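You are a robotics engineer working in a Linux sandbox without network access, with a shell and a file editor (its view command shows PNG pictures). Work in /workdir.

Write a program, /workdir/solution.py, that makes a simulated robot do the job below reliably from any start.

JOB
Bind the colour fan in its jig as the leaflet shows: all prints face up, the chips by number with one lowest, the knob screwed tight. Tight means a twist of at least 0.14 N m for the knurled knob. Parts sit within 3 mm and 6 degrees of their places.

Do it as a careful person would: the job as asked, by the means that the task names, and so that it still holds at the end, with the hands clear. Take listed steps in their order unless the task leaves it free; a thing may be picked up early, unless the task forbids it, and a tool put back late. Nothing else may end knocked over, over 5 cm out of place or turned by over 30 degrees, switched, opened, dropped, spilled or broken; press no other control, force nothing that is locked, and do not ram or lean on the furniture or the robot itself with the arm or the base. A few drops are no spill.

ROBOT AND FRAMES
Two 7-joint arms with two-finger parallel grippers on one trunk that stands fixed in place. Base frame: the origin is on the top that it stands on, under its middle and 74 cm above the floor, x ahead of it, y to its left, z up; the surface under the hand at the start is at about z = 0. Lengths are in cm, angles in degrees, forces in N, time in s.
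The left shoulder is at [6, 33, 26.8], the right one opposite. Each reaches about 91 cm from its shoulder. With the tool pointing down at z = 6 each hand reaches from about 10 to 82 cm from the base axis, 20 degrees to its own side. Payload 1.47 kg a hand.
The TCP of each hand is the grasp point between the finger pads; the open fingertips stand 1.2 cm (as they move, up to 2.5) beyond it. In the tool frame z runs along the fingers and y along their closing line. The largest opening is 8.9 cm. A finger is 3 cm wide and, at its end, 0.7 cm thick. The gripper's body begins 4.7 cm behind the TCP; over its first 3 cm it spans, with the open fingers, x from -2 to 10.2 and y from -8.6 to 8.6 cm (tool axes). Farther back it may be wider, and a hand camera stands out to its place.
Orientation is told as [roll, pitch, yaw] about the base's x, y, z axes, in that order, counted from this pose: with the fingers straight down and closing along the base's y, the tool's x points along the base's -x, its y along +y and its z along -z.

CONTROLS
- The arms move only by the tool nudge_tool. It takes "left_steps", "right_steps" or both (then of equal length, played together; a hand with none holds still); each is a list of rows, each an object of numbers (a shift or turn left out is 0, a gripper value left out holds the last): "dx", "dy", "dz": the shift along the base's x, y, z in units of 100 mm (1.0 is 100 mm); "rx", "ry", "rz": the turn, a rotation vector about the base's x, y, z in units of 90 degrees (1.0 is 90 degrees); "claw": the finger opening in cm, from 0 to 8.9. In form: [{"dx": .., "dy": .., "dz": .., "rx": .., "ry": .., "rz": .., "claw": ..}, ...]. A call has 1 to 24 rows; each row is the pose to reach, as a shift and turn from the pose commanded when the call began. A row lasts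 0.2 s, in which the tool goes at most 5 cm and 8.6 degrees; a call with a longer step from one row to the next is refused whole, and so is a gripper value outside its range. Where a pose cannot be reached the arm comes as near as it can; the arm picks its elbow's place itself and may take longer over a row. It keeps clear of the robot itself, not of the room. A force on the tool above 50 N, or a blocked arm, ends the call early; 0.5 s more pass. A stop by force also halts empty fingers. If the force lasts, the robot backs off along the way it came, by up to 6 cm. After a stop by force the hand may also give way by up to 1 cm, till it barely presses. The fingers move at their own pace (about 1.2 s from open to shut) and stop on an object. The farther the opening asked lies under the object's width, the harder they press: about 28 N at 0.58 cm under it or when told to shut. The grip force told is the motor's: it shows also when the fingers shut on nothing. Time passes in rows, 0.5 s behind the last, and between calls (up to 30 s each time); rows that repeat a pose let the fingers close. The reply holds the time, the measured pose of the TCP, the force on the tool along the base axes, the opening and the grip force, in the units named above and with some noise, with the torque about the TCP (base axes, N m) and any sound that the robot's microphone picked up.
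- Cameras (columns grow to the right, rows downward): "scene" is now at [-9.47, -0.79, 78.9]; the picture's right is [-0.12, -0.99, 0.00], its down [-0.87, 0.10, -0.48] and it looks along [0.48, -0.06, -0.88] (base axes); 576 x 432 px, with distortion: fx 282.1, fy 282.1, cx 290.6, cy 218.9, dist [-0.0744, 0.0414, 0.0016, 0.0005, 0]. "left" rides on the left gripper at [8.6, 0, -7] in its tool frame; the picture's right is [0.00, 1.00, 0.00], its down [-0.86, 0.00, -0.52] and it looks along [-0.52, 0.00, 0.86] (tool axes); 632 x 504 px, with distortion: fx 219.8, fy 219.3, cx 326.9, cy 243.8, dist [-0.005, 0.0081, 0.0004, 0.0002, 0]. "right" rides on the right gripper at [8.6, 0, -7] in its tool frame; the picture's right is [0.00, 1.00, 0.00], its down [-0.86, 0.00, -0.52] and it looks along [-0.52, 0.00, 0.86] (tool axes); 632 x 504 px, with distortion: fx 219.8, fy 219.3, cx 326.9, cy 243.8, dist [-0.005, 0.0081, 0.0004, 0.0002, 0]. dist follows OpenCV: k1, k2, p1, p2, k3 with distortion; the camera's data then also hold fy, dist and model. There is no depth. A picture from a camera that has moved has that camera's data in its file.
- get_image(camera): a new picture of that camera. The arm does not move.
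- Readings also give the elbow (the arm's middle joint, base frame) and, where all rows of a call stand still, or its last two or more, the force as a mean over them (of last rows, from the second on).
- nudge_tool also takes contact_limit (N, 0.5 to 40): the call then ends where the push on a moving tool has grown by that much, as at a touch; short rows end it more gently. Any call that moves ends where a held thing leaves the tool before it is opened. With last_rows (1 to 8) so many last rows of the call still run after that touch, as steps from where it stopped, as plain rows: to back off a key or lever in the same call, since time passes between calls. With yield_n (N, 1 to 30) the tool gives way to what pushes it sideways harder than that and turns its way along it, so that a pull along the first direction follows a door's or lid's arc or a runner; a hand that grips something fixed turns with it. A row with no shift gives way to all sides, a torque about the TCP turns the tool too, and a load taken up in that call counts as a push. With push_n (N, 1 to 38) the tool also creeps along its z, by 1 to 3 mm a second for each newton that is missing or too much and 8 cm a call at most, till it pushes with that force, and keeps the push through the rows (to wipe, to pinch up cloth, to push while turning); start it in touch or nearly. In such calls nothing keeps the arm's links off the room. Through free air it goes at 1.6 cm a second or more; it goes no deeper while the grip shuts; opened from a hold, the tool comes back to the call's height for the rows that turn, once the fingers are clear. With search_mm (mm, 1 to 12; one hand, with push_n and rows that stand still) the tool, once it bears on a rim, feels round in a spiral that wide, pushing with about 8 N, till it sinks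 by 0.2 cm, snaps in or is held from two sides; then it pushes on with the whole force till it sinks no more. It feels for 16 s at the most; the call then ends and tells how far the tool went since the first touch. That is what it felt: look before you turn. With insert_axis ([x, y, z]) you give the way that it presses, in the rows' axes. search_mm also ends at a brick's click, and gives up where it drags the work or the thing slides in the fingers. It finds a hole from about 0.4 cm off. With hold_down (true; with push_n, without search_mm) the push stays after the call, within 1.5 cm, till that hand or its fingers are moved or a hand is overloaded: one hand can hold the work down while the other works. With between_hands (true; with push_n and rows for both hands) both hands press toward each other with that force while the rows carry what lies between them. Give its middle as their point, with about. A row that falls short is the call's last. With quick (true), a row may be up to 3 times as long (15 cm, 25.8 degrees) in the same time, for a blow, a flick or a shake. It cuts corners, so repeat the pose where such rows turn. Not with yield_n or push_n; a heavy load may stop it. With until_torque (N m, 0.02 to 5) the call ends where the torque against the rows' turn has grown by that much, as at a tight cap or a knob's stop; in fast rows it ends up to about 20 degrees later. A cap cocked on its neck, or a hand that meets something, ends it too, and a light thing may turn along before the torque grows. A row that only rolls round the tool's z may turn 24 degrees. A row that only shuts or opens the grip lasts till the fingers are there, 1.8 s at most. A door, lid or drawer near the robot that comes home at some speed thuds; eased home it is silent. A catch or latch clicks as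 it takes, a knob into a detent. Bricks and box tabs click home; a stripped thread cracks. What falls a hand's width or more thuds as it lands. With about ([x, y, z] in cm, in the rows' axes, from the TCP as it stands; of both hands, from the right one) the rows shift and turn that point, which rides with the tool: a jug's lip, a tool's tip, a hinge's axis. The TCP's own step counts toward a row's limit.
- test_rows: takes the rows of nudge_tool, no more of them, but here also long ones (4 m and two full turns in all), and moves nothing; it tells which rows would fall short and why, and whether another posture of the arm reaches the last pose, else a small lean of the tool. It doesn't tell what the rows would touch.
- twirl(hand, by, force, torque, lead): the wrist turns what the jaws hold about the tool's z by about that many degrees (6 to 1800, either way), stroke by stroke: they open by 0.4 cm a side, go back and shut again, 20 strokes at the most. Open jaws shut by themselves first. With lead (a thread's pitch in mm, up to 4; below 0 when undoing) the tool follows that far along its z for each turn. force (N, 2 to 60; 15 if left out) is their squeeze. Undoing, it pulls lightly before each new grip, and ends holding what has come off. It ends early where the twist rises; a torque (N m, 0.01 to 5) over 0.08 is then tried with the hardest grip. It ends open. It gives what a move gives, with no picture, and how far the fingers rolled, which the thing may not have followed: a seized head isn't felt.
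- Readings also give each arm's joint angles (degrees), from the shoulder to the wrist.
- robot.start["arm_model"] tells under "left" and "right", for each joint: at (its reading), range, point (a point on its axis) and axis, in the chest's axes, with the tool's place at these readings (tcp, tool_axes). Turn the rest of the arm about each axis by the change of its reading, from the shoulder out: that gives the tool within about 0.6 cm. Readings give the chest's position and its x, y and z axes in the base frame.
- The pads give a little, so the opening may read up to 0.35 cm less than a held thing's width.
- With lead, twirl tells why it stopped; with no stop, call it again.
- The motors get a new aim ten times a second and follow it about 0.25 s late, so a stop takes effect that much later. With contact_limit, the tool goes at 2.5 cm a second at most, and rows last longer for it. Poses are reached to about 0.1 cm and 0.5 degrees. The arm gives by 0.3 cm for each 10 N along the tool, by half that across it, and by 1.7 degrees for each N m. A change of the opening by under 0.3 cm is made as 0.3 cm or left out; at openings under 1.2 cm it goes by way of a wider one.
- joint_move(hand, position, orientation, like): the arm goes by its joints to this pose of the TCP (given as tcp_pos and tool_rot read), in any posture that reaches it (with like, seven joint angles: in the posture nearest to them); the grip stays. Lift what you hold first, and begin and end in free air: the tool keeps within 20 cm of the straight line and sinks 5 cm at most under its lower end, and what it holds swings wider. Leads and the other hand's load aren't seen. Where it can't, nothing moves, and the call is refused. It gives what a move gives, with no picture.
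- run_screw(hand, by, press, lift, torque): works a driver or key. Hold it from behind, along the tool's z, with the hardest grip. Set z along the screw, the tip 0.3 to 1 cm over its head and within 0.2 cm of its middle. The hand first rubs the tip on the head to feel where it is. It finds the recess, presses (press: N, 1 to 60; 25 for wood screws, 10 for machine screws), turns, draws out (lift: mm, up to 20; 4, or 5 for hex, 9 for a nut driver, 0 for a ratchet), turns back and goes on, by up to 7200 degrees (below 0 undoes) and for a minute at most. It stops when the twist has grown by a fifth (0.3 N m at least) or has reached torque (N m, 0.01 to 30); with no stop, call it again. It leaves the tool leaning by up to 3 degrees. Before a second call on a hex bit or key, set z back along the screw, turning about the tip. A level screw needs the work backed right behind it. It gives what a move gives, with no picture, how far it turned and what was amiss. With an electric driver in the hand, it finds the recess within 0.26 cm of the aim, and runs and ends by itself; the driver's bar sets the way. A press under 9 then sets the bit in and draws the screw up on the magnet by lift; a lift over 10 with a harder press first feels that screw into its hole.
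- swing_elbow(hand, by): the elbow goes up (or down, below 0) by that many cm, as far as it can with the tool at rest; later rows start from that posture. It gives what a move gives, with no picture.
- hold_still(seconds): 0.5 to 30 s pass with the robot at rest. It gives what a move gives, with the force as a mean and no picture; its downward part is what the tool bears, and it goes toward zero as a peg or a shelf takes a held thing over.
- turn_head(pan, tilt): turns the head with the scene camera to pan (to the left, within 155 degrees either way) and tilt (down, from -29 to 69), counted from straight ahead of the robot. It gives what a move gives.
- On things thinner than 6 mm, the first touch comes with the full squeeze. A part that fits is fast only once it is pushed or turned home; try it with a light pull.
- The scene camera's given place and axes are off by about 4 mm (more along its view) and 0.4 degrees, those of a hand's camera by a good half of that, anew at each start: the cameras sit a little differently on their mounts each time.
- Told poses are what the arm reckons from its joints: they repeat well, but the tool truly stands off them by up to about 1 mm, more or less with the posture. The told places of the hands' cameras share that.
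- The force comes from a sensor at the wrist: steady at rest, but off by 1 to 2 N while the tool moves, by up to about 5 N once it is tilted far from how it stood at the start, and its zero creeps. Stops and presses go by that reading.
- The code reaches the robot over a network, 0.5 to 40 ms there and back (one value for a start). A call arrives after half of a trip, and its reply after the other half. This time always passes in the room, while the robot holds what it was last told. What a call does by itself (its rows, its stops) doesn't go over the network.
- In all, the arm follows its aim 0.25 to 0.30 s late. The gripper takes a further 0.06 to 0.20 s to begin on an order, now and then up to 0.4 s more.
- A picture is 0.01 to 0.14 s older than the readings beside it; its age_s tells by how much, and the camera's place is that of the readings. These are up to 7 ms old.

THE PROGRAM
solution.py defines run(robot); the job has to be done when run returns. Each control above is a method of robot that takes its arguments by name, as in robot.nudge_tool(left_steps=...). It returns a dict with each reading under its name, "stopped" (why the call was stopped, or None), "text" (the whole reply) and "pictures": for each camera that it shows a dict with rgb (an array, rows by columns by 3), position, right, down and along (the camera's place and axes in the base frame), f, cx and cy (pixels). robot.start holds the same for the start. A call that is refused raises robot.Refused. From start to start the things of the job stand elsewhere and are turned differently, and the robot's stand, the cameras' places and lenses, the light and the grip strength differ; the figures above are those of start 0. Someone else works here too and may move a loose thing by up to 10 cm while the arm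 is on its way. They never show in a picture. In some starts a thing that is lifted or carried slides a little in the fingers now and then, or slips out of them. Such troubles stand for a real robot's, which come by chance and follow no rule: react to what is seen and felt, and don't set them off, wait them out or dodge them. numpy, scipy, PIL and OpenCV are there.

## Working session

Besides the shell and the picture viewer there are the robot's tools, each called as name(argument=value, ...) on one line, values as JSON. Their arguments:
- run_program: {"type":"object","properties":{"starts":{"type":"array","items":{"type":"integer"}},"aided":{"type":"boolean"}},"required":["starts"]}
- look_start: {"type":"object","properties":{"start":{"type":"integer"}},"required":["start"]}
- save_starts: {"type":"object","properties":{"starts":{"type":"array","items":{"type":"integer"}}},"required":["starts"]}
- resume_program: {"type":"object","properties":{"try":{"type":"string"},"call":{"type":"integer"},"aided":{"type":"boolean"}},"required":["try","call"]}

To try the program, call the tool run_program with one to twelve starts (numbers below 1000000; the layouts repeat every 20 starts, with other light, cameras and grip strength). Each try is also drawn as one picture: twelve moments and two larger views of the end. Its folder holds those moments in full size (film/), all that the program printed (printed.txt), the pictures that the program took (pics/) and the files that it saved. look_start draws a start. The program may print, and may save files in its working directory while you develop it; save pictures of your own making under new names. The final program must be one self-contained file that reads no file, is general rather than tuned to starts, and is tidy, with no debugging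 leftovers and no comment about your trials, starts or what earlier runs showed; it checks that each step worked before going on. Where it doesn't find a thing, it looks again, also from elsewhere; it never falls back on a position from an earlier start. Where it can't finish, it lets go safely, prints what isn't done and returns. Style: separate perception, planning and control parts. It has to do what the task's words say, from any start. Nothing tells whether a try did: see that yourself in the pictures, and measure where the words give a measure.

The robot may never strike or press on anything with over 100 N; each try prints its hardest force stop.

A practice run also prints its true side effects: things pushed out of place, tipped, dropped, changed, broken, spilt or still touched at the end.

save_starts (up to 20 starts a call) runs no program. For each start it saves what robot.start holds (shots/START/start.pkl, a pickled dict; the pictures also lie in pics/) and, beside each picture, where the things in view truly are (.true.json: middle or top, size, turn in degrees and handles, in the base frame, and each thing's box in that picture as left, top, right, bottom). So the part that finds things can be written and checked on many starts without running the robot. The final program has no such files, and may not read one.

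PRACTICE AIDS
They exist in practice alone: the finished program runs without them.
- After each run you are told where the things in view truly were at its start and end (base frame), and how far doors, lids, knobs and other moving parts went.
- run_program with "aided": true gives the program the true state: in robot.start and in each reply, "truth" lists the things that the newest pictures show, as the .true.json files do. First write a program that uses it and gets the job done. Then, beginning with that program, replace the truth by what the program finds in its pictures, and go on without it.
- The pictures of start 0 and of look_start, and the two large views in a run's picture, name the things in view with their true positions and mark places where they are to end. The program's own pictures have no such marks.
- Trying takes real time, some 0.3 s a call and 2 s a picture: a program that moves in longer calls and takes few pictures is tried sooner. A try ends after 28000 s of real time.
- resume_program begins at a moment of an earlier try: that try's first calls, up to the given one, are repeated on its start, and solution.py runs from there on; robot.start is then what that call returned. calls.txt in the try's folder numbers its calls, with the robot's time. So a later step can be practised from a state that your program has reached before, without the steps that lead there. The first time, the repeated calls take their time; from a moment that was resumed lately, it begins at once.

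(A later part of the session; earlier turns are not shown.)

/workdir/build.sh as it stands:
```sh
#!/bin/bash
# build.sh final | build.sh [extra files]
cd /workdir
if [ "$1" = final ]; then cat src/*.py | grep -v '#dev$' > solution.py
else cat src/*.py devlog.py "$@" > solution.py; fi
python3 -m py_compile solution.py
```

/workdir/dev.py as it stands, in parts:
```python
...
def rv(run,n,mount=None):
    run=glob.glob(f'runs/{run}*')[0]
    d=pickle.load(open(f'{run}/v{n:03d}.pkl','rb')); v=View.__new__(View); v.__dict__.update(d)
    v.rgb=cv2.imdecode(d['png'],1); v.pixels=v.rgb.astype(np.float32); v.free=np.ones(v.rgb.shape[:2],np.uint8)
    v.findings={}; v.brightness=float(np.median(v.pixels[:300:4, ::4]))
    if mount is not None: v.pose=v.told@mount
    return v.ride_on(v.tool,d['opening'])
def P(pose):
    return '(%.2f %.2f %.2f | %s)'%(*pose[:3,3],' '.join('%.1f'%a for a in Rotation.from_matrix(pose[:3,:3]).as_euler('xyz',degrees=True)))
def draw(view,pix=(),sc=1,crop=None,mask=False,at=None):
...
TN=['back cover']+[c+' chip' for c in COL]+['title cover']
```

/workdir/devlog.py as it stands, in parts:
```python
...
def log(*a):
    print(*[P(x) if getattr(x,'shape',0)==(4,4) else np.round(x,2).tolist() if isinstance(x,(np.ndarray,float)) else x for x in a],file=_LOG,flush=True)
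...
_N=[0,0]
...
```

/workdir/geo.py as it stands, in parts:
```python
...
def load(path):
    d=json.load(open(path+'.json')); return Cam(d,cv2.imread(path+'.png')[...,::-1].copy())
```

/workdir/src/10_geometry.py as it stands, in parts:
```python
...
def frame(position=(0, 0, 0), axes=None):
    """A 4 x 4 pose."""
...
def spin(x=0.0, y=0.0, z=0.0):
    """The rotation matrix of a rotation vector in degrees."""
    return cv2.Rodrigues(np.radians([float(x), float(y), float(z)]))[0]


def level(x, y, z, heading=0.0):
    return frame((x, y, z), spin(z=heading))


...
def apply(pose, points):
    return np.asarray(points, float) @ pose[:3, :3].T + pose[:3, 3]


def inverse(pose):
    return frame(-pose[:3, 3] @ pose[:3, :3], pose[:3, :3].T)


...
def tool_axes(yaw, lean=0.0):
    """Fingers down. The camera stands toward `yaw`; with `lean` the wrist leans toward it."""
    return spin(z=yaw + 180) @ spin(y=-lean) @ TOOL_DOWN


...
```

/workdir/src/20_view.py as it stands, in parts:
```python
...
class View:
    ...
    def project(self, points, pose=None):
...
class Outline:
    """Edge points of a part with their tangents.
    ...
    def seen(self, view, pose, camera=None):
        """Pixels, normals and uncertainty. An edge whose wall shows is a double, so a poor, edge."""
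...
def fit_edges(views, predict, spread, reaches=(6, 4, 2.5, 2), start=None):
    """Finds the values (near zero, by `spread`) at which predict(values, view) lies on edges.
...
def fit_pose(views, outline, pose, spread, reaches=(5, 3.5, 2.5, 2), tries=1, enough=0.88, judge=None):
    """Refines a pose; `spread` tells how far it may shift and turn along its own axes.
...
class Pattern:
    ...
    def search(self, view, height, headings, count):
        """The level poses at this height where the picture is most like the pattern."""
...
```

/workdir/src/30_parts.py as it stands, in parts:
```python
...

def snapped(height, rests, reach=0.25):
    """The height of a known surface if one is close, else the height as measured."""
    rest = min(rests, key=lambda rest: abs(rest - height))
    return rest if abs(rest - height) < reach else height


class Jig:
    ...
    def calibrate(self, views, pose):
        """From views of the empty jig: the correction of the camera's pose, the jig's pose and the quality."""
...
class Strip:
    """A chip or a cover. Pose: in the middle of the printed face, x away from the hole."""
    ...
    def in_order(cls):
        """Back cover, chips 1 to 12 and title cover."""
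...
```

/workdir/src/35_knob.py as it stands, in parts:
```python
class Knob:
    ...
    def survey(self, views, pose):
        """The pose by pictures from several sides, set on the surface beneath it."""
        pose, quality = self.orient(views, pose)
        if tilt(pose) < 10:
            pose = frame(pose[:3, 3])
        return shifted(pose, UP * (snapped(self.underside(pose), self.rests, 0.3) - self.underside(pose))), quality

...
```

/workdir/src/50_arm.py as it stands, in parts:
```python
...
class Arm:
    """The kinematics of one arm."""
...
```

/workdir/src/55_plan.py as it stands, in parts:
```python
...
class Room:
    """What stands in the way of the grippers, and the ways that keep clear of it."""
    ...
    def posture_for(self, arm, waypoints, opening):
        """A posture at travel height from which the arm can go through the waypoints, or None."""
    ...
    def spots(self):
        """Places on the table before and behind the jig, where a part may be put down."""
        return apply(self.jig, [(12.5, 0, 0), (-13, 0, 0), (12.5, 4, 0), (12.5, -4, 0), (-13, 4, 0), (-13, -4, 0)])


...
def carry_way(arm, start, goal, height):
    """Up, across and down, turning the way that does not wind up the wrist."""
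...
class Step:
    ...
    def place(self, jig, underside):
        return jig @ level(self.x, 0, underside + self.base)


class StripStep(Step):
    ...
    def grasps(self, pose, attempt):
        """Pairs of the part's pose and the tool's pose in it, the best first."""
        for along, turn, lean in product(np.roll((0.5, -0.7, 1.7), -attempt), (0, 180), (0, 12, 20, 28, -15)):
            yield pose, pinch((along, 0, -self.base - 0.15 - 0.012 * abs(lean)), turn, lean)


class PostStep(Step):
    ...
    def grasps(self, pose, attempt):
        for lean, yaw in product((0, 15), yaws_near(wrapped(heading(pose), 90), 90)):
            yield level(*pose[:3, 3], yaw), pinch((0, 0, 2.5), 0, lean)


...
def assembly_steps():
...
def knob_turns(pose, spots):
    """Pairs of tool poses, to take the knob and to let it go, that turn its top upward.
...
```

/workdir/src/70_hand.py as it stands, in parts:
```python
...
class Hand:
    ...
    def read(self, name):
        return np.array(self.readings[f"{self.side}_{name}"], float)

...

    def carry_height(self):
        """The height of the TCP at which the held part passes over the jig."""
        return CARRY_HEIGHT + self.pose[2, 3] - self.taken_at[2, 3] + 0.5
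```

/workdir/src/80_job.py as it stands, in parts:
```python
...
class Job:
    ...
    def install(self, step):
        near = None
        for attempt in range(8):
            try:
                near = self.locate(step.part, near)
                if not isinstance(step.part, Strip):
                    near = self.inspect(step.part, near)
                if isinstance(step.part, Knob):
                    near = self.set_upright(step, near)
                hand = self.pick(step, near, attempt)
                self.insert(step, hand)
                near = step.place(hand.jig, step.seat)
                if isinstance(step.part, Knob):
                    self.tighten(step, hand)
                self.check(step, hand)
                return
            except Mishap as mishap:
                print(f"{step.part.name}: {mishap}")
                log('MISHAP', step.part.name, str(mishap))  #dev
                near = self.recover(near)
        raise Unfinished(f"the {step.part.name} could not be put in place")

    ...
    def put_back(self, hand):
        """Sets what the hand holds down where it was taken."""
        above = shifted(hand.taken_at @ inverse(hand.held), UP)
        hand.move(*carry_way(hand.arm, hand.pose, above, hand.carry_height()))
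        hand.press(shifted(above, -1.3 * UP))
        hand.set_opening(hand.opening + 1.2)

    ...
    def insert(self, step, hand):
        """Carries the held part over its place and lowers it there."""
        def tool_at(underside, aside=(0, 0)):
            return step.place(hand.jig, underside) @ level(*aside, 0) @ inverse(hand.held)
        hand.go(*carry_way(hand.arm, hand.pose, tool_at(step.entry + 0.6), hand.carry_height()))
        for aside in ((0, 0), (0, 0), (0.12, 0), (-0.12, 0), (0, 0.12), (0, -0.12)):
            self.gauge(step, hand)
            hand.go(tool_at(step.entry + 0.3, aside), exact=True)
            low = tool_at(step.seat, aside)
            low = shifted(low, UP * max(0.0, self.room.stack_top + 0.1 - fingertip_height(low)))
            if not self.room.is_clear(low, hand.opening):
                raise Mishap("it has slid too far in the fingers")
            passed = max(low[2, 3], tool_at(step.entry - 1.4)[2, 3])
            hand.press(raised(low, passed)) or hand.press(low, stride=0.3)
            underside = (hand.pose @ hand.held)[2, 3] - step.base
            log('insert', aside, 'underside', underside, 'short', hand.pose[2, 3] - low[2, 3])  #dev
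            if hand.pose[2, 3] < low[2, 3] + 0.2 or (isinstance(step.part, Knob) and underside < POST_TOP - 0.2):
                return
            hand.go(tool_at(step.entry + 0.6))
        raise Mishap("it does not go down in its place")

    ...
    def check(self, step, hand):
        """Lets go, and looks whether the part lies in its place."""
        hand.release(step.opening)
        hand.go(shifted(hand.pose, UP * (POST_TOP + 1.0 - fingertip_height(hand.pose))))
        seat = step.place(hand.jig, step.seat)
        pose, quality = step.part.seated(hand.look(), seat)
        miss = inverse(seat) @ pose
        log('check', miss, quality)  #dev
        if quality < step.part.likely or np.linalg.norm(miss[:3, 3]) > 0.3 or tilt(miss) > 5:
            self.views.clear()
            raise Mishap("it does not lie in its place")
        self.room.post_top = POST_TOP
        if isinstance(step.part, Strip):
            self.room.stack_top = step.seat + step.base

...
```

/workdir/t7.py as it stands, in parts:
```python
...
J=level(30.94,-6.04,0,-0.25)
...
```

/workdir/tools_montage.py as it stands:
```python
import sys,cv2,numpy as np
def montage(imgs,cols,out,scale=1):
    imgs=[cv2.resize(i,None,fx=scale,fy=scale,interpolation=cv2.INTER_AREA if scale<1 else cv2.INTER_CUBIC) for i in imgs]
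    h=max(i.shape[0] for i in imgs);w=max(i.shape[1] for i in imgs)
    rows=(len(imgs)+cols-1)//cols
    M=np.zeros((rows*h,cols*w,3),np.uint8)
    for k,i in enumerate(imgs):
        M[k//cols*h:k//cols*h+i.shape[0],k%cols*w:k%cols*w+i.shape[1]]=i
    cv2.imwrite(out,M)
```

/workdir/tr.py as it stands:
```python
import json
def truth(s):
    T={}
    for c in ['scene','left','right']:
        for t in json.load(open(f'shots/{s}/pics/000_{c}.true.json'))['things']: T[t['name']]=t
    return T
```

```bash
cd /workdir && python3 - <<'E'
s=open('src/70_hand.py').read()
s=s[:s.index('    def carry_height')].rstrip()+'\n\n\n'
open('src/70_hand.py','w').write(s)
s=open('src/80_job.py').read()
s=s.replace("hand.pose, above, hand.carry_height()","hand.pose, above, TRAVEL_HEIGHT - 1")
s=s.replace("tool_at(step.entry + 0.6), hand.carry_height()","tool_at(step.entry + 0.6), tool_at(CARRY_HEIGHT)[2, 3]")
open('src/80_job.py','w').write(s)
s=open('devlog.py').read()
s+='''
_run0=run
def run(robot):
    import traceback
    t=_tm.process_time()
    try: _run0(robot)
    except Exception: print(traceback.format_exc()[-900:])
    print('cpu %.0f calls %d looks %d'%(_tm.process_time()-t,_N[0],_N[1]))
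'''
open('devlog.py','w').write(s)
E
./build.sh && cat > t20.py <<'E'
from dev import *
JY={0:-6,1:4.3,2:-6,3:4,4:-6,5:-1,6:-1,7:4,8:-1,9:-6,10:-1,11:4,12:-6,13:9,14:4,15:-1,16:-1,17:-1,18:9,19:-1}
JX=[31,26,26,31,31,31,26,31,26,31,26,31,26,31,26,26,26,31,26,26]
steps=assembly_steps()
for s in range(20):
    d=pickle.load(open(f'shots/{s}/start.pkl','rb')); chest=frame(d['chest position'],np.array(d['chest axes']).T)
    A={h:Arm(d['arm_model'][h],chest) for h in('left','right')}; T=truth(s); out=[]; J=level(JX[s],JY[s],0); R=Room(J); t0=time.time()
    for n,step in zip(['binding post']+TN+['nylon washer'],steps):
        if n not in T: continue
        t=T[n]; C=level(*t['centre'][:2],1.2 if 'post' in n else 2.25,t['yaw']+90); arm=A['left' if C[1,3]>JY[s] else 'right']; R.stack_top=max(min(step.seat,5.48),2)
        for k,(variant,grip) in enumerate(step.grasps(C,0)):
            tool, seated = variant @ grip, step.place(J, step.seat + 0.6) @ grip
            height = step.place(J, CARRY_HEIGHT)[2, 3] + grip[2, 3]
            q=R.posture_for(arm,[tool,*carry_way(arm,tool,seated,height)],step.opening)
            if q is not None: break
        else: k='X'
        out.append(k); R.post_top=7
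    park=[R.posture_for(A[h],[frame((JX[s]+3,JY[s]+31*sd,16),tool_axes(0))],8.9) is not None for h,sd in(('left',1),('right',-1))]
    kt=[]
    for K in (frame((JX[s]+19,JY[s]-30,1.2),spin(y=90)),frame((JX[s]+12,JY[s]-37,1.2),spin(x=90)),frame((JX[s]+20,JY[s]-25,0.675),spin(x=180)),frame((JX[s]+12.5,JY[s],1.2),spin(x=-90))):
        for k,(take,leave) in enumerate(knob_turns(K,R.spots())):
            if R.posture_for(A['right'],[take,*carry_way(A['right'],take,leave,10.8)],3.9) is not None: break
        else: k='X'
        kt.append(k)
    print(s,*out,park,kt,'%.1f'%(time.time()-t0))
E
python3 t20.py
```

```text
0 0 0 0 0 0 0 1 0 0 0 0 0 0 0 0 0 [True, True] [1, 0, 145, 0] 1.5
1 0 0 0 1 0 0 1 1 0 0 1 0 1 0 1 0 [True, True] [1, 1, 145, 0] 2.0
2 0 0 1 0 0 0 2 1 0 1 0 0 1 0 2 0 [True, True] [1, 0, 145, 0] 2.2
3 0 0 0 0 0 0 1 0 0 0 0 0 1 0 0 0 [True, True] [1, 0, 155, 0] 2.1
4 0 0 0 0 0 0 1 0 0 0 0 0 1 0 0 0 [True, True] [1, 0, 145, 0] 1.7
5 0 0 0 0 0 0 1 0 0 0 0 0 1 0 0 0 [True, True] [1, 0, 145, 0] 2.2
6 0 0 1 1 0 0 1 1 0 0 0 0 1 0 1 0 [True, True] [1, 0, 145, 0] 2.6
7 0 0 0 0 0 0 0 2 0 0 0 0 0 0 1 0 [True, True] [1, 0, 155, 0] 2.5
8 0 0 1 0 0 0 1 1 0 0 0 0 1 0 1 0 [True, True] [1, 0, 145, 0] 2.3
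9 0 0 1 0 0 0 0 0 0 1 0 0 0 0 1 0 [True, True] [1, 0, 145, 0] 1.0
10 0 0 1 1 0 0 1 2 0 0 0 0 1 0 2 0 [True, True] [1, 0, 145, 0] 2.4
11 0 0 0 0 0 0 1 0 0 0 0 0 1 0 0 0 [True, True] [1, 0, 155, 0] 2.3
12 0 0 1 0 0 0 1 1 0 1 0 0 1 0 2 0 [True, True] [1, 0, 145, 0] 2.1
13 0 0 0 1 0 0 1 1 0 0 0 0 1 0 0 0 [True, True] [9, 0, 153, 0] 2.7
14 0 0 1 1 0 0 1 2 0 0 1 0 1 0 2 0 [True, True] [1, 1, 145, 0] 2.8
15 0 0 1 0 0 0 1 1 0 0 0 0 1 0 1 0 [True, True] [1, 0, 145, 0] 2.4
16 0 0 1 0 0 0 2 1 0 0 0 0 1 0 1 0 [True, True] [1, 0, 145, 0] 2.5
17 0 0 1 0 0 0 1 1 0 0 0 0 1 0 1 0 [True, True] [1, 0, 145, 0] 2.3
18 0 0 0 2 0 0 2 1 0 0 2 0 2 0 0 0 [True, True] [10, 0, 154, 0] 3.1
19 0 0 1 0 0 0 1 2 0 0 0 0 1 0 2 0 [True, True] [1, 0, 145, 0] 2.5
```

run_program(starts=[0,3])

```text
start 0: the program ran to its end; ended at 482 s after 321 calls; force stops 0; side effects: none; picture: runs/015_start0/film.png
truly, at the start (base frame, cm): binding post middle [40.9, -38.5, 3.9], turned -88.0 degrees; back cover middle [40.2, 28.4, 2.2], turned -87.0 degrees; red chip middle [28.7, -25.8, 2.1], turned -88.0 degrees; orange chip middle [26.7, 14.5, 2.1], turned -87.0 degrees; yellow chip middle [42.9, -25.2, 2.1], turned -88.0 degrees; green chip middle [41.3, 8.7, 2.1], turned -87.0 degrees; teal chip middle [26.0, 27.7, 2.1], turned -87.0 degrees; blue chip middle [29.2, -39.0, 2.1], turned -88.0 degrees; purple chip middle [40.5, 21.8, 2.1], turned -87.0 degrees; pink chip middle [28.4, -19.2, 2.1], turned -88.0 degrees; brown chip middle [27.1, 7.9, 2.1], turned -87.0 degrees; grey chip middle [42.6, -18.6, 2.1], turned -88.0 degrees; silver chip middle [26.4, 21.1, 2.1], turned -87.0 degrees; white chip middle [40.9, 15.3, 2.1], turned -87.0 degrees; title cover middle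 [29.0, -32.4, 2.2], turned -88.0 degrees; nylon washer middle [40.2, -32.1, 2.1], turned -88.0 degrees
truly, at the end (base frame, cm): binding post middle [26.6, -6.0, 4.2], turned -90.0 degrees; back cover middle [30.6, -6.1, 2.1], turned -90.0 degrees; red chip middle [30.6, -6.0, 2.4], turned -90.0 degrees; orange chip middle [30.6, -6.0, 2.6], turned -90.0 degrees; yellow chip middle [30.7, -6.0, 2.9], turned -90.0 degrees; green chip middle [30.6, -6.1, 3.1], turned -90.0 degrees; teal chip middle [30.6, -6.0, 3.4], turned -90.0 degrees; blue chip middle [30.6, -5.9, 3.6], turned -90.0 degrees; purple chip middle [40.5, 21.6, 2.1], turned -88.0 degrees; pink chip middle [28.4, -19.2, 2.1], turned -88.0 degrees; brown chip middle [27.1, 7.9, 2.1], turned -87.0 degrees; grey chip middle [42.6, -18.6, 2.1], turned -88.0 degrees; silver chip middle [26.4, 21.1, 2.1], turned -87.0 degrees; white chip middle [40.9, 15.3, 2.1], turned -87.0 degrees; title cover middle [29.0, -32.4, 2.2], turned -88.0 degrees; nylon washer middle [40.2, -32.1, 2.1], turned -88.0 degrees
chip 2: the fingers did not get hold of it
chip 2: the fingers did not get hold of it
chip 2: the fingers did not get hold of it
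chip 3: the fingers did not get hold of it
chip 5: the fingers did not get hold of it
chip 7: the fingers did not get hold of it
chip 7: the fingers did not get hold of it
chip 7: the fingers did not get hold of it
chip 7: the fingers did not get hold of it
chip 7: the fingers did not get hold of it
chip 7: the chip 7 is not where it was seen
chip 7: the fingers did not get hold of it
chip 7: the fingers did not get hold of it
Stopped: the chip 7 could not be put in place. Not done: chip 7, chip 8, chip 9, chip 10, chip 11, chip 12, title cover, washer, knob.
cpu 78 calls 321 looks 62

start 3: the program ran to its end; ended at 328 s after 239 calls; force stops 0; side effects: none; picture: runs/015_start3/film.png
truly, at the start (base frame, cm): binding post middle [41.0, -28.4, 3.9], turned -90.0 degrees; back cover middle [38.7, 37.5, 2.2], turned -86.0 degrees; red chip middle [29.3, -15.2, 2.1], turned -90.0 degrees; orange chip middle [25.3, 23.4, 2.1], turned -86.0 degrees; yellow chip middle [43.5, -15.2, 2.1], turned -90.0 degrees; green chip middle [39.9, 17.7, 2.1], turned -86.0 degrees; teal chip middle [24.5, 36.6, 2.1], turned -86.0 degrees; blue chip middle [29.3, -28.4, 2.1], turned -90.0 degrees; purple chip middle [39.1, 30.9, 2.1], turned -86.0 degrees; pink chip middle [29.3, -8.6, 2.1], turned -90.0 degrees; brown chip middle [25.8, 16.8, 2.1], turned -86.0 degrees; grey chip middle [43.5, -8.6, 2.1], turned -90.0 degrees; silver chip middle [24.9, 30.0, 2.1], turned -86.0 degrees; white chip middle [39.5, 24.3, 2.1], turned -86.0 degrees; title cover middle [29.3, -21.8, 2.2], turned -90.0 degrees; nylon washer middle [40.5, -22.0, 2.1], turned -90.0 degrees
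truly, at the end (base frame, cm): binding post middle [26.6, 4.0, 4.2], turned -90.0 degrees; back cover middle [30.6, 4.0, 2.2], turned -90.0 degrees; red chip middle [30.6, 4.1, 2.4], turned -90.0 degrees; orange chip middle [30.6, 4.0, 2.7], turned -90.0 degrees; yellow chip middle [30.7, 4.0, 2.9], turned -90.0 degrees; green chip middle [39.8, 17.4, 2.1], turned -86.0 degrees; teal chip middle [24.5, 36.6, 2.1], turned -86.0 degrees; blue chip middle [29.3, -28.4, 2.1], turned -90.0 degrees; purple chip middle [39.1, 30.9, 2.1], turned -86.0 degrees; pink chip middle [29.3, -8.6, 2.1], turned -90.0 degrees; brown chip middle [25.8, 16.8, 2.1], turned -86.0 degrees; grey chip middle [43.5, -8.6, 2.1], turned -90.0 degrees; silver chip middle [24.9, 30.0, 2.1], turned -86.0 degrees; white chip middle [39.5, 24.3, 2.1], turned -86.0 degrees; title cover middle [29.3, -21.8, 2.2], turned -90.0 degrees; nylon washer middle [40.5, -22.0, 2.1], turned -90.0 degrees
chip 2: the fingers did not get hold of it
chip 4: the fingers did not get hold of it
chip 4: the fingers did not get hold of it
chip 4: the fingers did not get hold of it
chip 4: the fingers did not get hold of it
chip 4: the fingers did not get hold of it
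chip 4: the fingers did not get hold of it
chip 4: the fingers did not get hold of it
chip 4: the fingers did not get hold of it
Stopped: the chip 4 could not be put in place. Not done: chip 4, chip 5, chip 6, chip 7, chip 8, chip 9, chip 10, chip 11, chip 12, title cover, washer, knob.
cpu 45 calls 239 looks 50
```

```bash
cd /workdir; cat > sl.sh <<'E'
#!/bin/bash
# sl.sh run start [from-pattern] [lines]: short log
f=$(ls -d runs/$1*_start$2)/log.txt
sed -E 's/ q -?[0-9]+ -?[0-9]+ -?[0-9]+ -?[0-9]+ -?[0-9]+ -?[0-9]+ -?[0-9]+//; s/\{.contact_limit.: 3\}/CL/; s/ +/ /g' $f | awk -v p="$3" 'index($0,p){on=1} on' | head -${4:-60} | cut -c1-${5:-190}
E
chmod +x sl.sh; grep -v "^  #" runs/015_start0/log.txt | cut -c1-150 | head -50; ./sl.sh 015 0 "== chip 2" 44
```

```text
jig (30.82 -6.16 0.00 | 0.0 0.0 -0.1) 0.96
CALIB right (-0.11 0.17 -0.20 | -0.1 -0.0 -0.2) (30.93 -6.03 0.00 | 0.0 0.0 0.1) 0.97
CALIB left (0.15 0.24 -0.29 | -0.2 -0.1 0.0) (31.08 -6.08 0.00 | 0.0 0.0 -0.3) 0.94
========= post
locate post 14 (40.96 -38.62 1.20 | 0.0 0.0 3.0) 0.92
confirm post (40.96 -38.62 1.20 | 0.0 0.0 3.0) -> (40.93 -38.59 1.20 | 0.0 0.0 2.6) 0.79
confirm post (40.93 -38.59 1.20 | 0.0 0.0 2.6) -> (40.89 -38.60 1.20 | 0.0 0.0 3.5) 0.72
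gauge (0.11 -0.04 0.00 | 0.2 -1.5 -1.3) 0.87
insert (0, 0) underside 1.52 short 0.02
check (-0.07 0.03 0.01 | -0.6 -0.3 -0.7) 0.52
========= back cover
locate back cover 14 (29.80 -3.53 2.11 | 0.0 0.0 -179.9) 0.51
locate back cover 13 (40.34 28.25 2.40 | 0.0 0.0 2.6) 0.96
confirm back cover (40.34 28.25 2.40 | 0.0 0.0 2.6) -> (40.24 28.40 2.30 | 0.0 0.0 2.8) 0.87
gauge (0.11 -0.04 0.04 | -0.0 0.4 -0.5) 0.86
insert (0, 0) underside 2.14 short -0.06
check (-0.05 -0.03 0.10 | -0.1 0.6 0.2) 0.73
========= chip 1
locate chip 1 21 (28.65 -25.90 2.32 | 0.0 0.0 2.2) 0.91
confirm chip 1 (28.65 -25.90 2.32 | 0.0 0.0 2.2) -> (28.63 -25.86 2.24 | 0.0 0.0 2.5) 0.93
gauge (0.11 -0.05 0.10 | -0.1 -0.3 0.2) 0.95
insert (0, 0) underside 2.64 short -0.0
check (-0.01 0.01 0.20 | 0.1 -0.2 -0.1) 0.91
========= chip 2
locate chip 2 25 (26.80 14.37 2.40 | 0.0 0.0 3.4) 0.92
confirm chip 2 (26.80 14.37 2.40 | 0.0 0.0 3.4) -> (26.93 14.36 2.51 | 0.0 0.0 2.8) 1.0
MISHAP chip 2 the fingers did not get hold of it
locate chip 2 29 (42.85 -25.30 2.39 | 0.0 0.0 2.4) 0.0
locate chip 2 25 (26.80 14.37 2.40 | 0.0 0.0 3.4) 0.92
confirm chip 2 (26.80 14.37 2.40 | 0.0 0.0 3.4) -> (26.88 14.25 2.50 | 0.0 0.0 3.0) 1.0
MISHAP chip 2 the fingers did not get hold of it
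locate chip 2 29 (42.85 -25.30 2.39 | 0.0 0.0 2.4) 0.0
locate chip 2 25 (26.80 14.37 2.40 | 0.0 0.0 3.4) 0.92
confirm chip 2 (26.80 14.37 2.40 | 0.0 0.0 3.4) -> (26.96 14.72 2.52 | 0.0 0.0 2.6) 1.0
MISHAP chip 2 the fingers did not get hold of it
locate chip 2 29 (42.85 -25.30 2.39 | 0.0 0.0 2.4) 0.0
locate chip 2 25 (26.80 14.37 2.40 | 0.0 0.0 3.4) 0.92
confirm chip 2 (26.80 14.37 2.40 | 0.0 0.0 3.4) -> (26.89 14.94 2.24 | 0.0 0.0 2.4) 1.0
gauge (0.05 -0.04 0.16 | 0.0 -0.3 -0.7) 0.95
insert (0, 0) underside 3.03 short 0.04
check (0.01 -0.02 0.25 | 0.0 -0.5 0.3) 0.91
========= chip 3
locate chip 3 29 (42.85 -25.30 2.39 | 0.0 0.0 2.4) 1.0
confirm chip 3 (42.85 -25.30 2.39 | 0.0 0.0 2.4) -> (42.91 -25.28 2.50 | 0.0 0.0 2.5) 1.0
MISHAP chip 3 the fingers did not get hold of it
locate chip 3 36 (27.25 7.88 2.58 | 0.0 0.0 3.2) 0.0
locate chip 3 29 (42.85 -25.30 2.39 | 0.0 0.0 2.4) 1.0
confirm chip 3 (42.85 -25.30 2.39 | 0.0 0.0 2.4) -> (42.81 -25.47 2.24 | 0.0 0.0 2.5) 0.93
gauge (0.03 -0.07 0.16 | -0.0 -0.4 -0.1) 0.99
insert (0, 0) underside 3.14 short -0.04
========= chip 2
locate chip 2 25 (26.80 14.37 2.40 | 0.0 0.0 3.4) 0.92
 #113 r nudge t 147.4 31.17 -5.96 13.98 | -0.5 -0.3 179.8 F -0.3 0.0 -0.4 Tz 0.0 gap 5.11 0.0 
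 #114 r joint t 149.4 34.04 -37.12 16.0 | -0.2 0.2 179.8 F 0.0 0.1 -0.2 Tz 0.0 gap 5.11 0.0 
 #115 look right v029 
 #116 l joint t 150.8 27.3 14.36 13.97 | -0.1 0.2 -176.4 F 0.0 0.0 0.0 Tz 0.0 gap 5.11 0.0 
 #117 l nudge t 152.0 27.27 14.44 9.04 | 0.0 -0.3 -176.8 F -0.1 0.2 0.1 Tz 0.0 gap 5.11 0.1 
 #118 look left v030 
confirm chip 2 (26.80 14.37 2.40 | 0.0 0.0 3.4) -> (26.93 14.36 2.51 | 0.0 0.0 2.8) 1.0
 #119 l nudge t 153.1 27.45 14.38 6.2 | 0.1 -0.1 -177.4 F -0.3 -0.3 0.0 Tz 0.01 gap 5.11 0.0 
 #120 l nudge CL t 155.2 27.45 14.38 4.65 | 0.1 0.3 -176.8 F 0.0 0.2 0.1 Tz 0.0 gap 5.11 0.1 
 #121 l nudge t 156.6 27.48 14.36 4.76 | 0.1 0.3 -176.8 F 0.0 0.7 2.9 Tz 0.0 gap 3.12 0.6 
 #122 l nudge t 158.0 27.44 14.37 4.66 | 0.1 0.3 -176.8 F -0.2 -0.2 -0.2 Tz 0.0 gap 4.84 0.1 
MISHAP chip 2 the fingers did not get hold of it
locate chip 2 29 (42.85 -25.30 2.39 | 0.0 0.0 2.4) 0.0
locate chip 2 25 (26.80 14.37 2.40 | 0.0 0.0 3.4) 0.92
 #123 l nudge t 165.2 27.43 14.38 4.66 | 0.1 0.3 -176.8 F 0.0 -0.1 -0.1 Tz 0.0 gap 5.11 0.1 
 #124 l nudge t 166.5 27.41 14.46 14.0 | 0.2 0.3 -176.8 F -0.1 0.1 -0.2 Tz 0.0 gap 5.11 0.1 
 #125 l joint t 167.4 26.12 14.33 14.01 | 0.1 -0.1 -176.5 F -0.1 -0.1 0.0 Tz 0.0 gap 5.11 0.1 
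 #126 l nudge t 168.6 26.04 14.32 8.96 | 0.0 0.1 -176.4 F 0.1 0.0 0.0 Tz 0.0 gap 5.11 0.1 
 #127 look left v031 
confirm chip 2 (26.80 14.37 2.40 | 0.0 0.0 3.4) -> (26.88 14.25 2.50 | 0.0 0.0 3.0) 1.0
 #128 l nudge t 169.7 26.13 14.27 6.23 | -0.1 0.1 -177.1 F -0.1 0.0 0.4 Tz 0.01 gap 5.11 0.1 
 #129 l nudge CL t 171.9 26.25 14.16 4.62 | 0.0 0.1 -177.1 F 0.1 0.0 0.1 Tz 0.01 gap 5.11 0.2 
 #130 l nudge t 173.8 26.3 14.16 4.75 | -0.1 -0.1 -177.1 F -0.1 -0.2 3.1 Tz 0.0 gap 3.2 0.3 
 #131 l nudge t 175.2 26.3 14.15 4.64 | -0.1 -0.1 -177.1 F 0.1 0.0 0.3 Tz 0.0 gap 4.8 0.0 
MISHAP chip 2 the fingers did not get hold of it
locate chip 2 29 (42.85 -25.30 2.39 | 0.0 0.0 2.4) 0.0
locate chip 2 25 (26.80 14.37 2.40 | 0.0 0.0 3.4) 0.92
 #132 l nudge t 181.9 26.3 14.15 4.64 | -0.1 -0.1 -177.1 F 0.1 -0.1 0.2 Tz 0.0 gap 5.07 0.1 
 #133 l nudge t 183.3 26.3 14.13 14.0 | 0.0 0.0 -177.2 F -0.2 0.1 -0.1 Tz 0.0 gap 5.07 0.0 
 #134 l joint t 184.2 28.5 14.44 13.96 | 0.0 -0.1 -176.6 F 0.0 -0.3 0.1 Tz 0.0 gap 5.07 0.1 
 #135 l nudge t 185.4 28.46 14.5 9.01 | -0.1 -0.1 -176.7 F 0.0 -0.1 -0.1 Tz 0.0 gap 5.07 0.0 
 #136 look left v032 
confirm chip 2 (26.80 14.37 2.40 | 0.0 0.0 3.4) -> (26.96 14.72 2.52 | 0.0 0.0 2.6) 1.0
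 #137 l nudge t 186.5 28.65 14.79 6.27 | 0.0 0.1 -177.2 F 0.1 0.0 0.0 Tz 0.0 gap 5.07 0.2 
 #138 l nudge CL t 188.7 28.67 14.81 4.66 | 0.0 0.1 -177.7 F -0.2 0.0 0.3 Tz 0.0 gap 5.07 0.0 
 #139 l nudge t 191.0 28.72 14.76 4.73 | 0.0 0.2 -177.7 F -0.1 -0.6 3.6 Tz -0.01 gap 3.2 0.0 
 #140 l nudge t 192.4 28.69 14.79 4.62 | 0.0 0.2 -177.7 F 0.0 -0.1 0.3 Tz 0.0 gap 4.8 0.0 
MISHAP chip 2 the fingers did not get hold of it
locate chip 2 29 (42.85 -25.30 2.39 | 0.0 0.0 2.4) 0.0
locate chip 2 25 (26.80 14.37 2.40 | 0.0 0.0 3.4) 0.92
 #141 l nudge t 199.0 28.69 14.78 4.62 | 0.0 0.2 -177.7 F 0.1 0.0 0.2 Tz 0.0 gap 5.07 0.0 
 #142 l nudge t 200.4 28.68 14.83 14.03 | 0.1 0.3 -177.7 F 0.0 0.1 -0.1 Tz 0.0 gap 5.07 0.0 
```

```bash
cd /workdir && cat > t21.py <<'E'
from dev import *
import re
S=Strip.in_order(); J=Jig()
def views(run):
    L=open(glob.glob(f'runs/{run}*')[0]+'/log.txt').read().split('\n'); out=[]
    for i,l in enumerate(L):
        m=re.match(r'confirm (chip (\d+)|back cover|title cover)',l)
        if m:
            n=int(re.search(r'v(\d+)',L[i-1]).group(1)); k=int(m.group(2)) if m.group(2) else (0 if 'back' in l else 13)
            a=re.findall(r'-?[\d.]+',l.split('->')[1]); out.append((n,k,level(*map(float,a[:2]),2+S[k].thickness,float(a[5]))))
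    return out
for run,j0 in (('015_start0',(30.9,-6.04)),('015_start3',(30.9,4))):
  H=views(run)
  for side,ns in (('right',range(2,7)),('left',range(8,13))):
    V=[rv(run,n) for n in ns]; m,jp,q=J.calibrate(V,level(*j0,0)); print(run,side,P(m),P(jp),q)
    for n in ns:
        v=rv(run,n,m); p,q=fit_pose([v],J.empty,jp,(.3,.3,.3,1,1,1)); print('    ',n,P(inverse(jp)@p),round(q,2))
    for n,k,C in H[:9]:
        v=rv(run,n,m)
        if v.side==side:
            p,q=fit_pose([v],S[k].outline,C,(.3,.3,.3,1,1,1),tries=3); 
            def pred(x,v):
                o=S[k].outline; o=Outline(o.points*(1+x[3],1+x[4],1),o.tangents,o.walls)
                return o.seen(v,C@level(x[0],x[1],0,x[2]))
            x,q2=fit_edges([v],pred,(.3,.3,1,.03,.03),(5,4,3,2,2),start=[*(inverse(C)@p)[:2,3],0,.01,.01]); print('   strip',k,P(p),round(q,2),'scale',x[3:].round(4).tolist(),round(q2,2))
E
python3 t21.py; python3 t7.py
```

```text
015_start0 right (-0.11 0.17 -0.20 | -0.1 -0.0 -0.2) (30.93 -6.03 0.00 | 0.0 0.0 0.1) 0.9657534246575342
     2 (0.01 -0.00 0.05 | 0.3 0.1 0.0) 0.99
     3 (0.02 0.01 -0.01 | 0.3 0.2 -0.0) 0.94
     4 (0.01 0.02 0.06 | 0.2 0.1 -0.0) 0.91
     5 (-0.01 -0.02 0.01 | -0.1 -0.1 0.1) 0.93
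     6 (-0.01 -0.00 -0.02 | 0.3 -0.0 0.0) 0.95
   strip 1 (28.74 -25.86 2.46 | 0.1 -0.7 2.5) 0.99 scale [0.0068, 0.0163] 1.0
   strip 3 (42.91 -25.28 2.50 | -0.0 -0.4 2.5) 1.0 scale [0.0141, 0.0195] 1.0
   strip 3 (42.87 -25.47 2.45 | -0.0 -0.2 2.5) 1.0 scale [0.0118, 0.0179] 1.0
015_start0 left (0.15 0.24 -0.29 | -0.2 -0.1 0.0) (31.08 -6.08 0.00 | 0.0 0.0 -0.3) 0.9424657534246575
     8 (-0.00 0.00 0.01 | 0.0 -0.1 -0.0) 1.0
     9 (0.03 0.00 0.00 | 0.0 0.2 0.0) 0.97
     10 (0.01 -0.02 0.02 | 0.3 0.3 -0.1) 0.75
     11 (0.00 -0.02 0.02 | -0.3 0.2 0.1) 0.92
     12 (-0.00 0.00 -0.01 | 0.1 -0.0 -0.0) 0.96
   strip 0 (40.38 28.41 2.40 | -0.3 0.7 2.8) 0.94 scale [0.0164, 0.0044] 0.93
   strip 2 (26.94 14.36 2.51 | -0.2 -0.5 2.7) 1.0 scale [0.0137, 0.0212] 1.0
   strip 2 (26.88 14.25 2.50 | -0.1 -0.5 2.9) 1.0 scale [0.0141, 0.0201] 1.0
   strip 2 (26.96 14.72 2.52 | 0.0 -0.5 2.5) 1.0 scale [0.0135, 0.0206] 1.0
   strip 2 (26.99 14.94 2.47 | -0.1 -0.4 2.4) 1.0 scale [0.0118, 0.0177] 1.0
   strip 4 (41.46 8.63 2.43 | -0.0 -0.5 2.8) 0.98 scale [0.008, 0.0139] 0.99
015_start3 right (-0.13 0.21 -0.06 | 0.0 -0.1 0.2) (30.92 4.04 0.00 | 0.0 0.0 -0.0) 0.9452054794520548
     2 (-0.05 -0.01 0.13 | -0.3 2.9 -0.0) 0.95
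     3 (0.01 -0.02 -0.01 | -0.3 0.2 0.0) 0.97
     4 (-0.01 -0.01 -0.04 | 0.4 -0.1 0.2) 0.94
     5 (0.01 -0.00 0.03 | -0.2 0.1 0.1) 0.93
     6 (-0.00 -0.01 -0.01 | -0.2 0.1 -0.1) 0.97
   strip 1 (29.34 -15.15 2.41 | -0.1 -0.3 0.0) 1.0 scale [0.0087, 0.0144] 1.0
   strip 3 (43.57 -15.15 2.45 | -0.2 -0.3 -0.0) 1.0 scale [0.011, 0.0173] 1.0
015_start3 left (0.14 0.10 -0.17 | 0.1 0.1 -0.3) (30.88 4.03 0.00 | 0.0 0.0 0.1) 0.9342465753424658
     8 (-0.02 0.00 -0.02 | -0.4 -0.2 -0.0) 0.99
     9 (-0.02 -0.02 -0.05 | -0.3 0.3 -0.1) 0.99
     10 (-0.00 -0.03 -0.05 | 0.4 0.3 -0.1) 0.93
     11 (-0.00 -0.00 0.01 | -0.2 0.2 0.1) 0.95
     12 (0.06 -0.00 0.01 | -0.1 0.2 -0.1) 0.99
   strip 0 (38.59 37.57 2.47 | 0.0 -0.4 3.8) 0.93 scale [0.0078, 0.0141] 0.93
   strip 2 (25.37 23.40 2.53 | 0.1 -0.6 3.8) 1.0 scale [0.0145, 0.0229] 1.0
   strip 2 (25.35 23.89 2.49 | 0.1 -0.5 3.1) 1.0 scale [0.0141, 0.0218] 1.0
   strip 4 (39.99 17.79 2.50 | 0.1 -0.4 3.8) 0.99 scale [0.0148, 0.0213] 0.99
   strip 4 (39.94 18.03 2.52 | 0.1 -0.4 3.7) 1.0 scale [0.0167, 0.0219] 1.0
   strip 4 (39.91 17.94 2.54 | -0.1 -0.4 3.7) 1.0 scale [0.016, 0.0217] 1.0
   strip 4 (39.89 17.96 2.54 | 0.2 -0.5 3.7) 0.97 scale [0.0166, 0.0226] 0.97
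right [-0.133, 0.059, -0.092, -0.109, -0.044, 0.017] [-0.01  0.    0.11] [-0.    0.03 -0.2   0.   -0.15 -0.04  0.03] 0.951048951048951Traceback (most recent call last):
  File "/workdir/t7.py", line 29, in <module>
    x,q=fit_edges(V+W,pred,[.3]*3+[.3]*3+[.2,.2,1]+[.3]*7+[.04,.04,.4]*len(ks),(4,3,2,2,2),st)
        ~~~~~~~~~^^^^^^^^^^^^^^^^^^^^^^^^^^^^^^^^^^^^^^^^^^^^^^^^^^^^^^^^^^^^^^^^^^^^^^^^^^^^^
  File "<string>", line 359, in fit_edges
  File "/workdir/t7.py", line 23, in pred
    if side=='left': o=o.where(o.points[:,2]<1.5)
                       ^^^^^^^
AttributeError: 'Outline' object has no attribute 'where'
```

```bash
cd /workdir && cat > t22.py <<'E'
from dev import *
J=Jig(); S=Strip.in_order()
V=[rv('015_start3',n) for n in range(2,7)]; m,jp,q=J.calibrate(V,level(30.9,4,0))
ims=[]
for n in (3,4):
    v=rv('015_start3',n,m); px=J.empty.seen(v,jp)[0]
    ims.append(draw(v,[px],4,(110,125),at=v.project(apply(jp,(1,0,1))))[::-1,::-1].copy())
montage(ims,2,'v/a.png',1.0)
E
python3 t22.py
```

```text
(no output)
```

View /workdir/v/a.png

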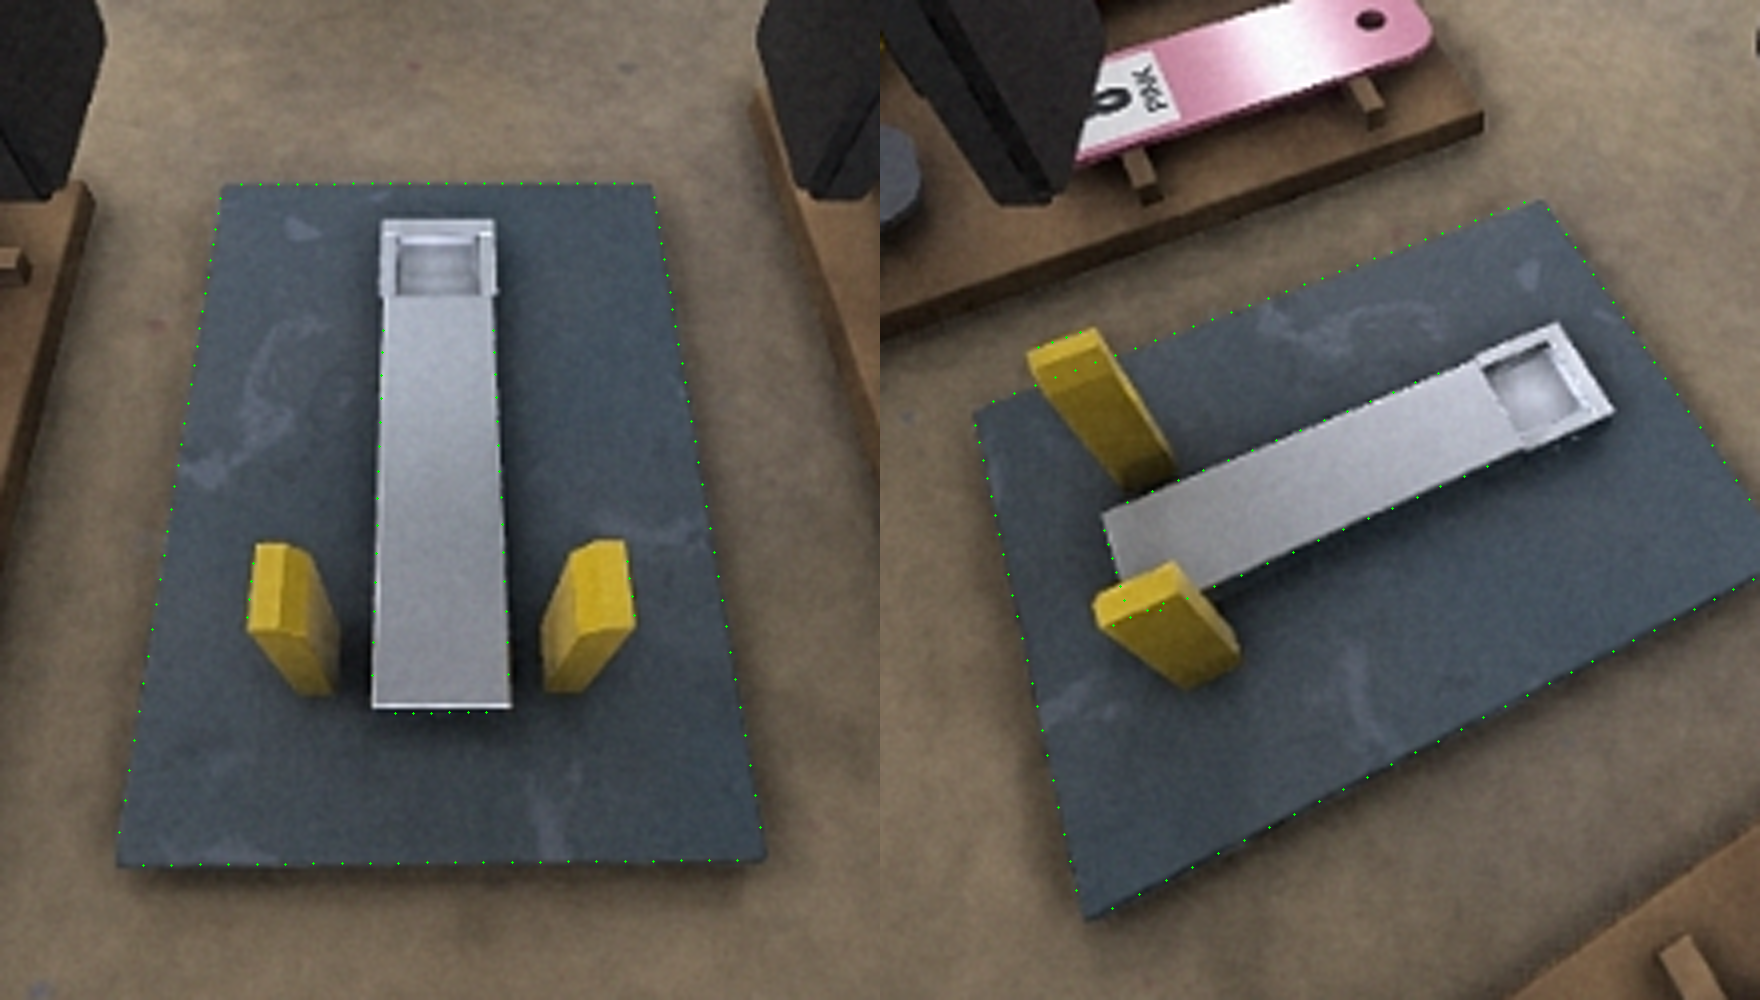

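```bash
cd /workdir && sed -i 's/def snapped(height, rests, reach=0.25)/def snapped(height, rests, reach=0.4)/; s/np.linalg.norm(miss\[:3, 3\]) > 0.3 or/np.linalg.norm(miss[:3, 3]) > 0.45 or/' src/30_parts.py src/80_job.py && sed -i 's/self.rests, 0.3)/self.rests)/' src/35_knob.py && sed -i 's/print(f"{step.part.name}: {mishap}")/print(f"{step.part.name}: {mishap}")/' src/80_job.py && ./build.sh
```

```text
(no output)
```

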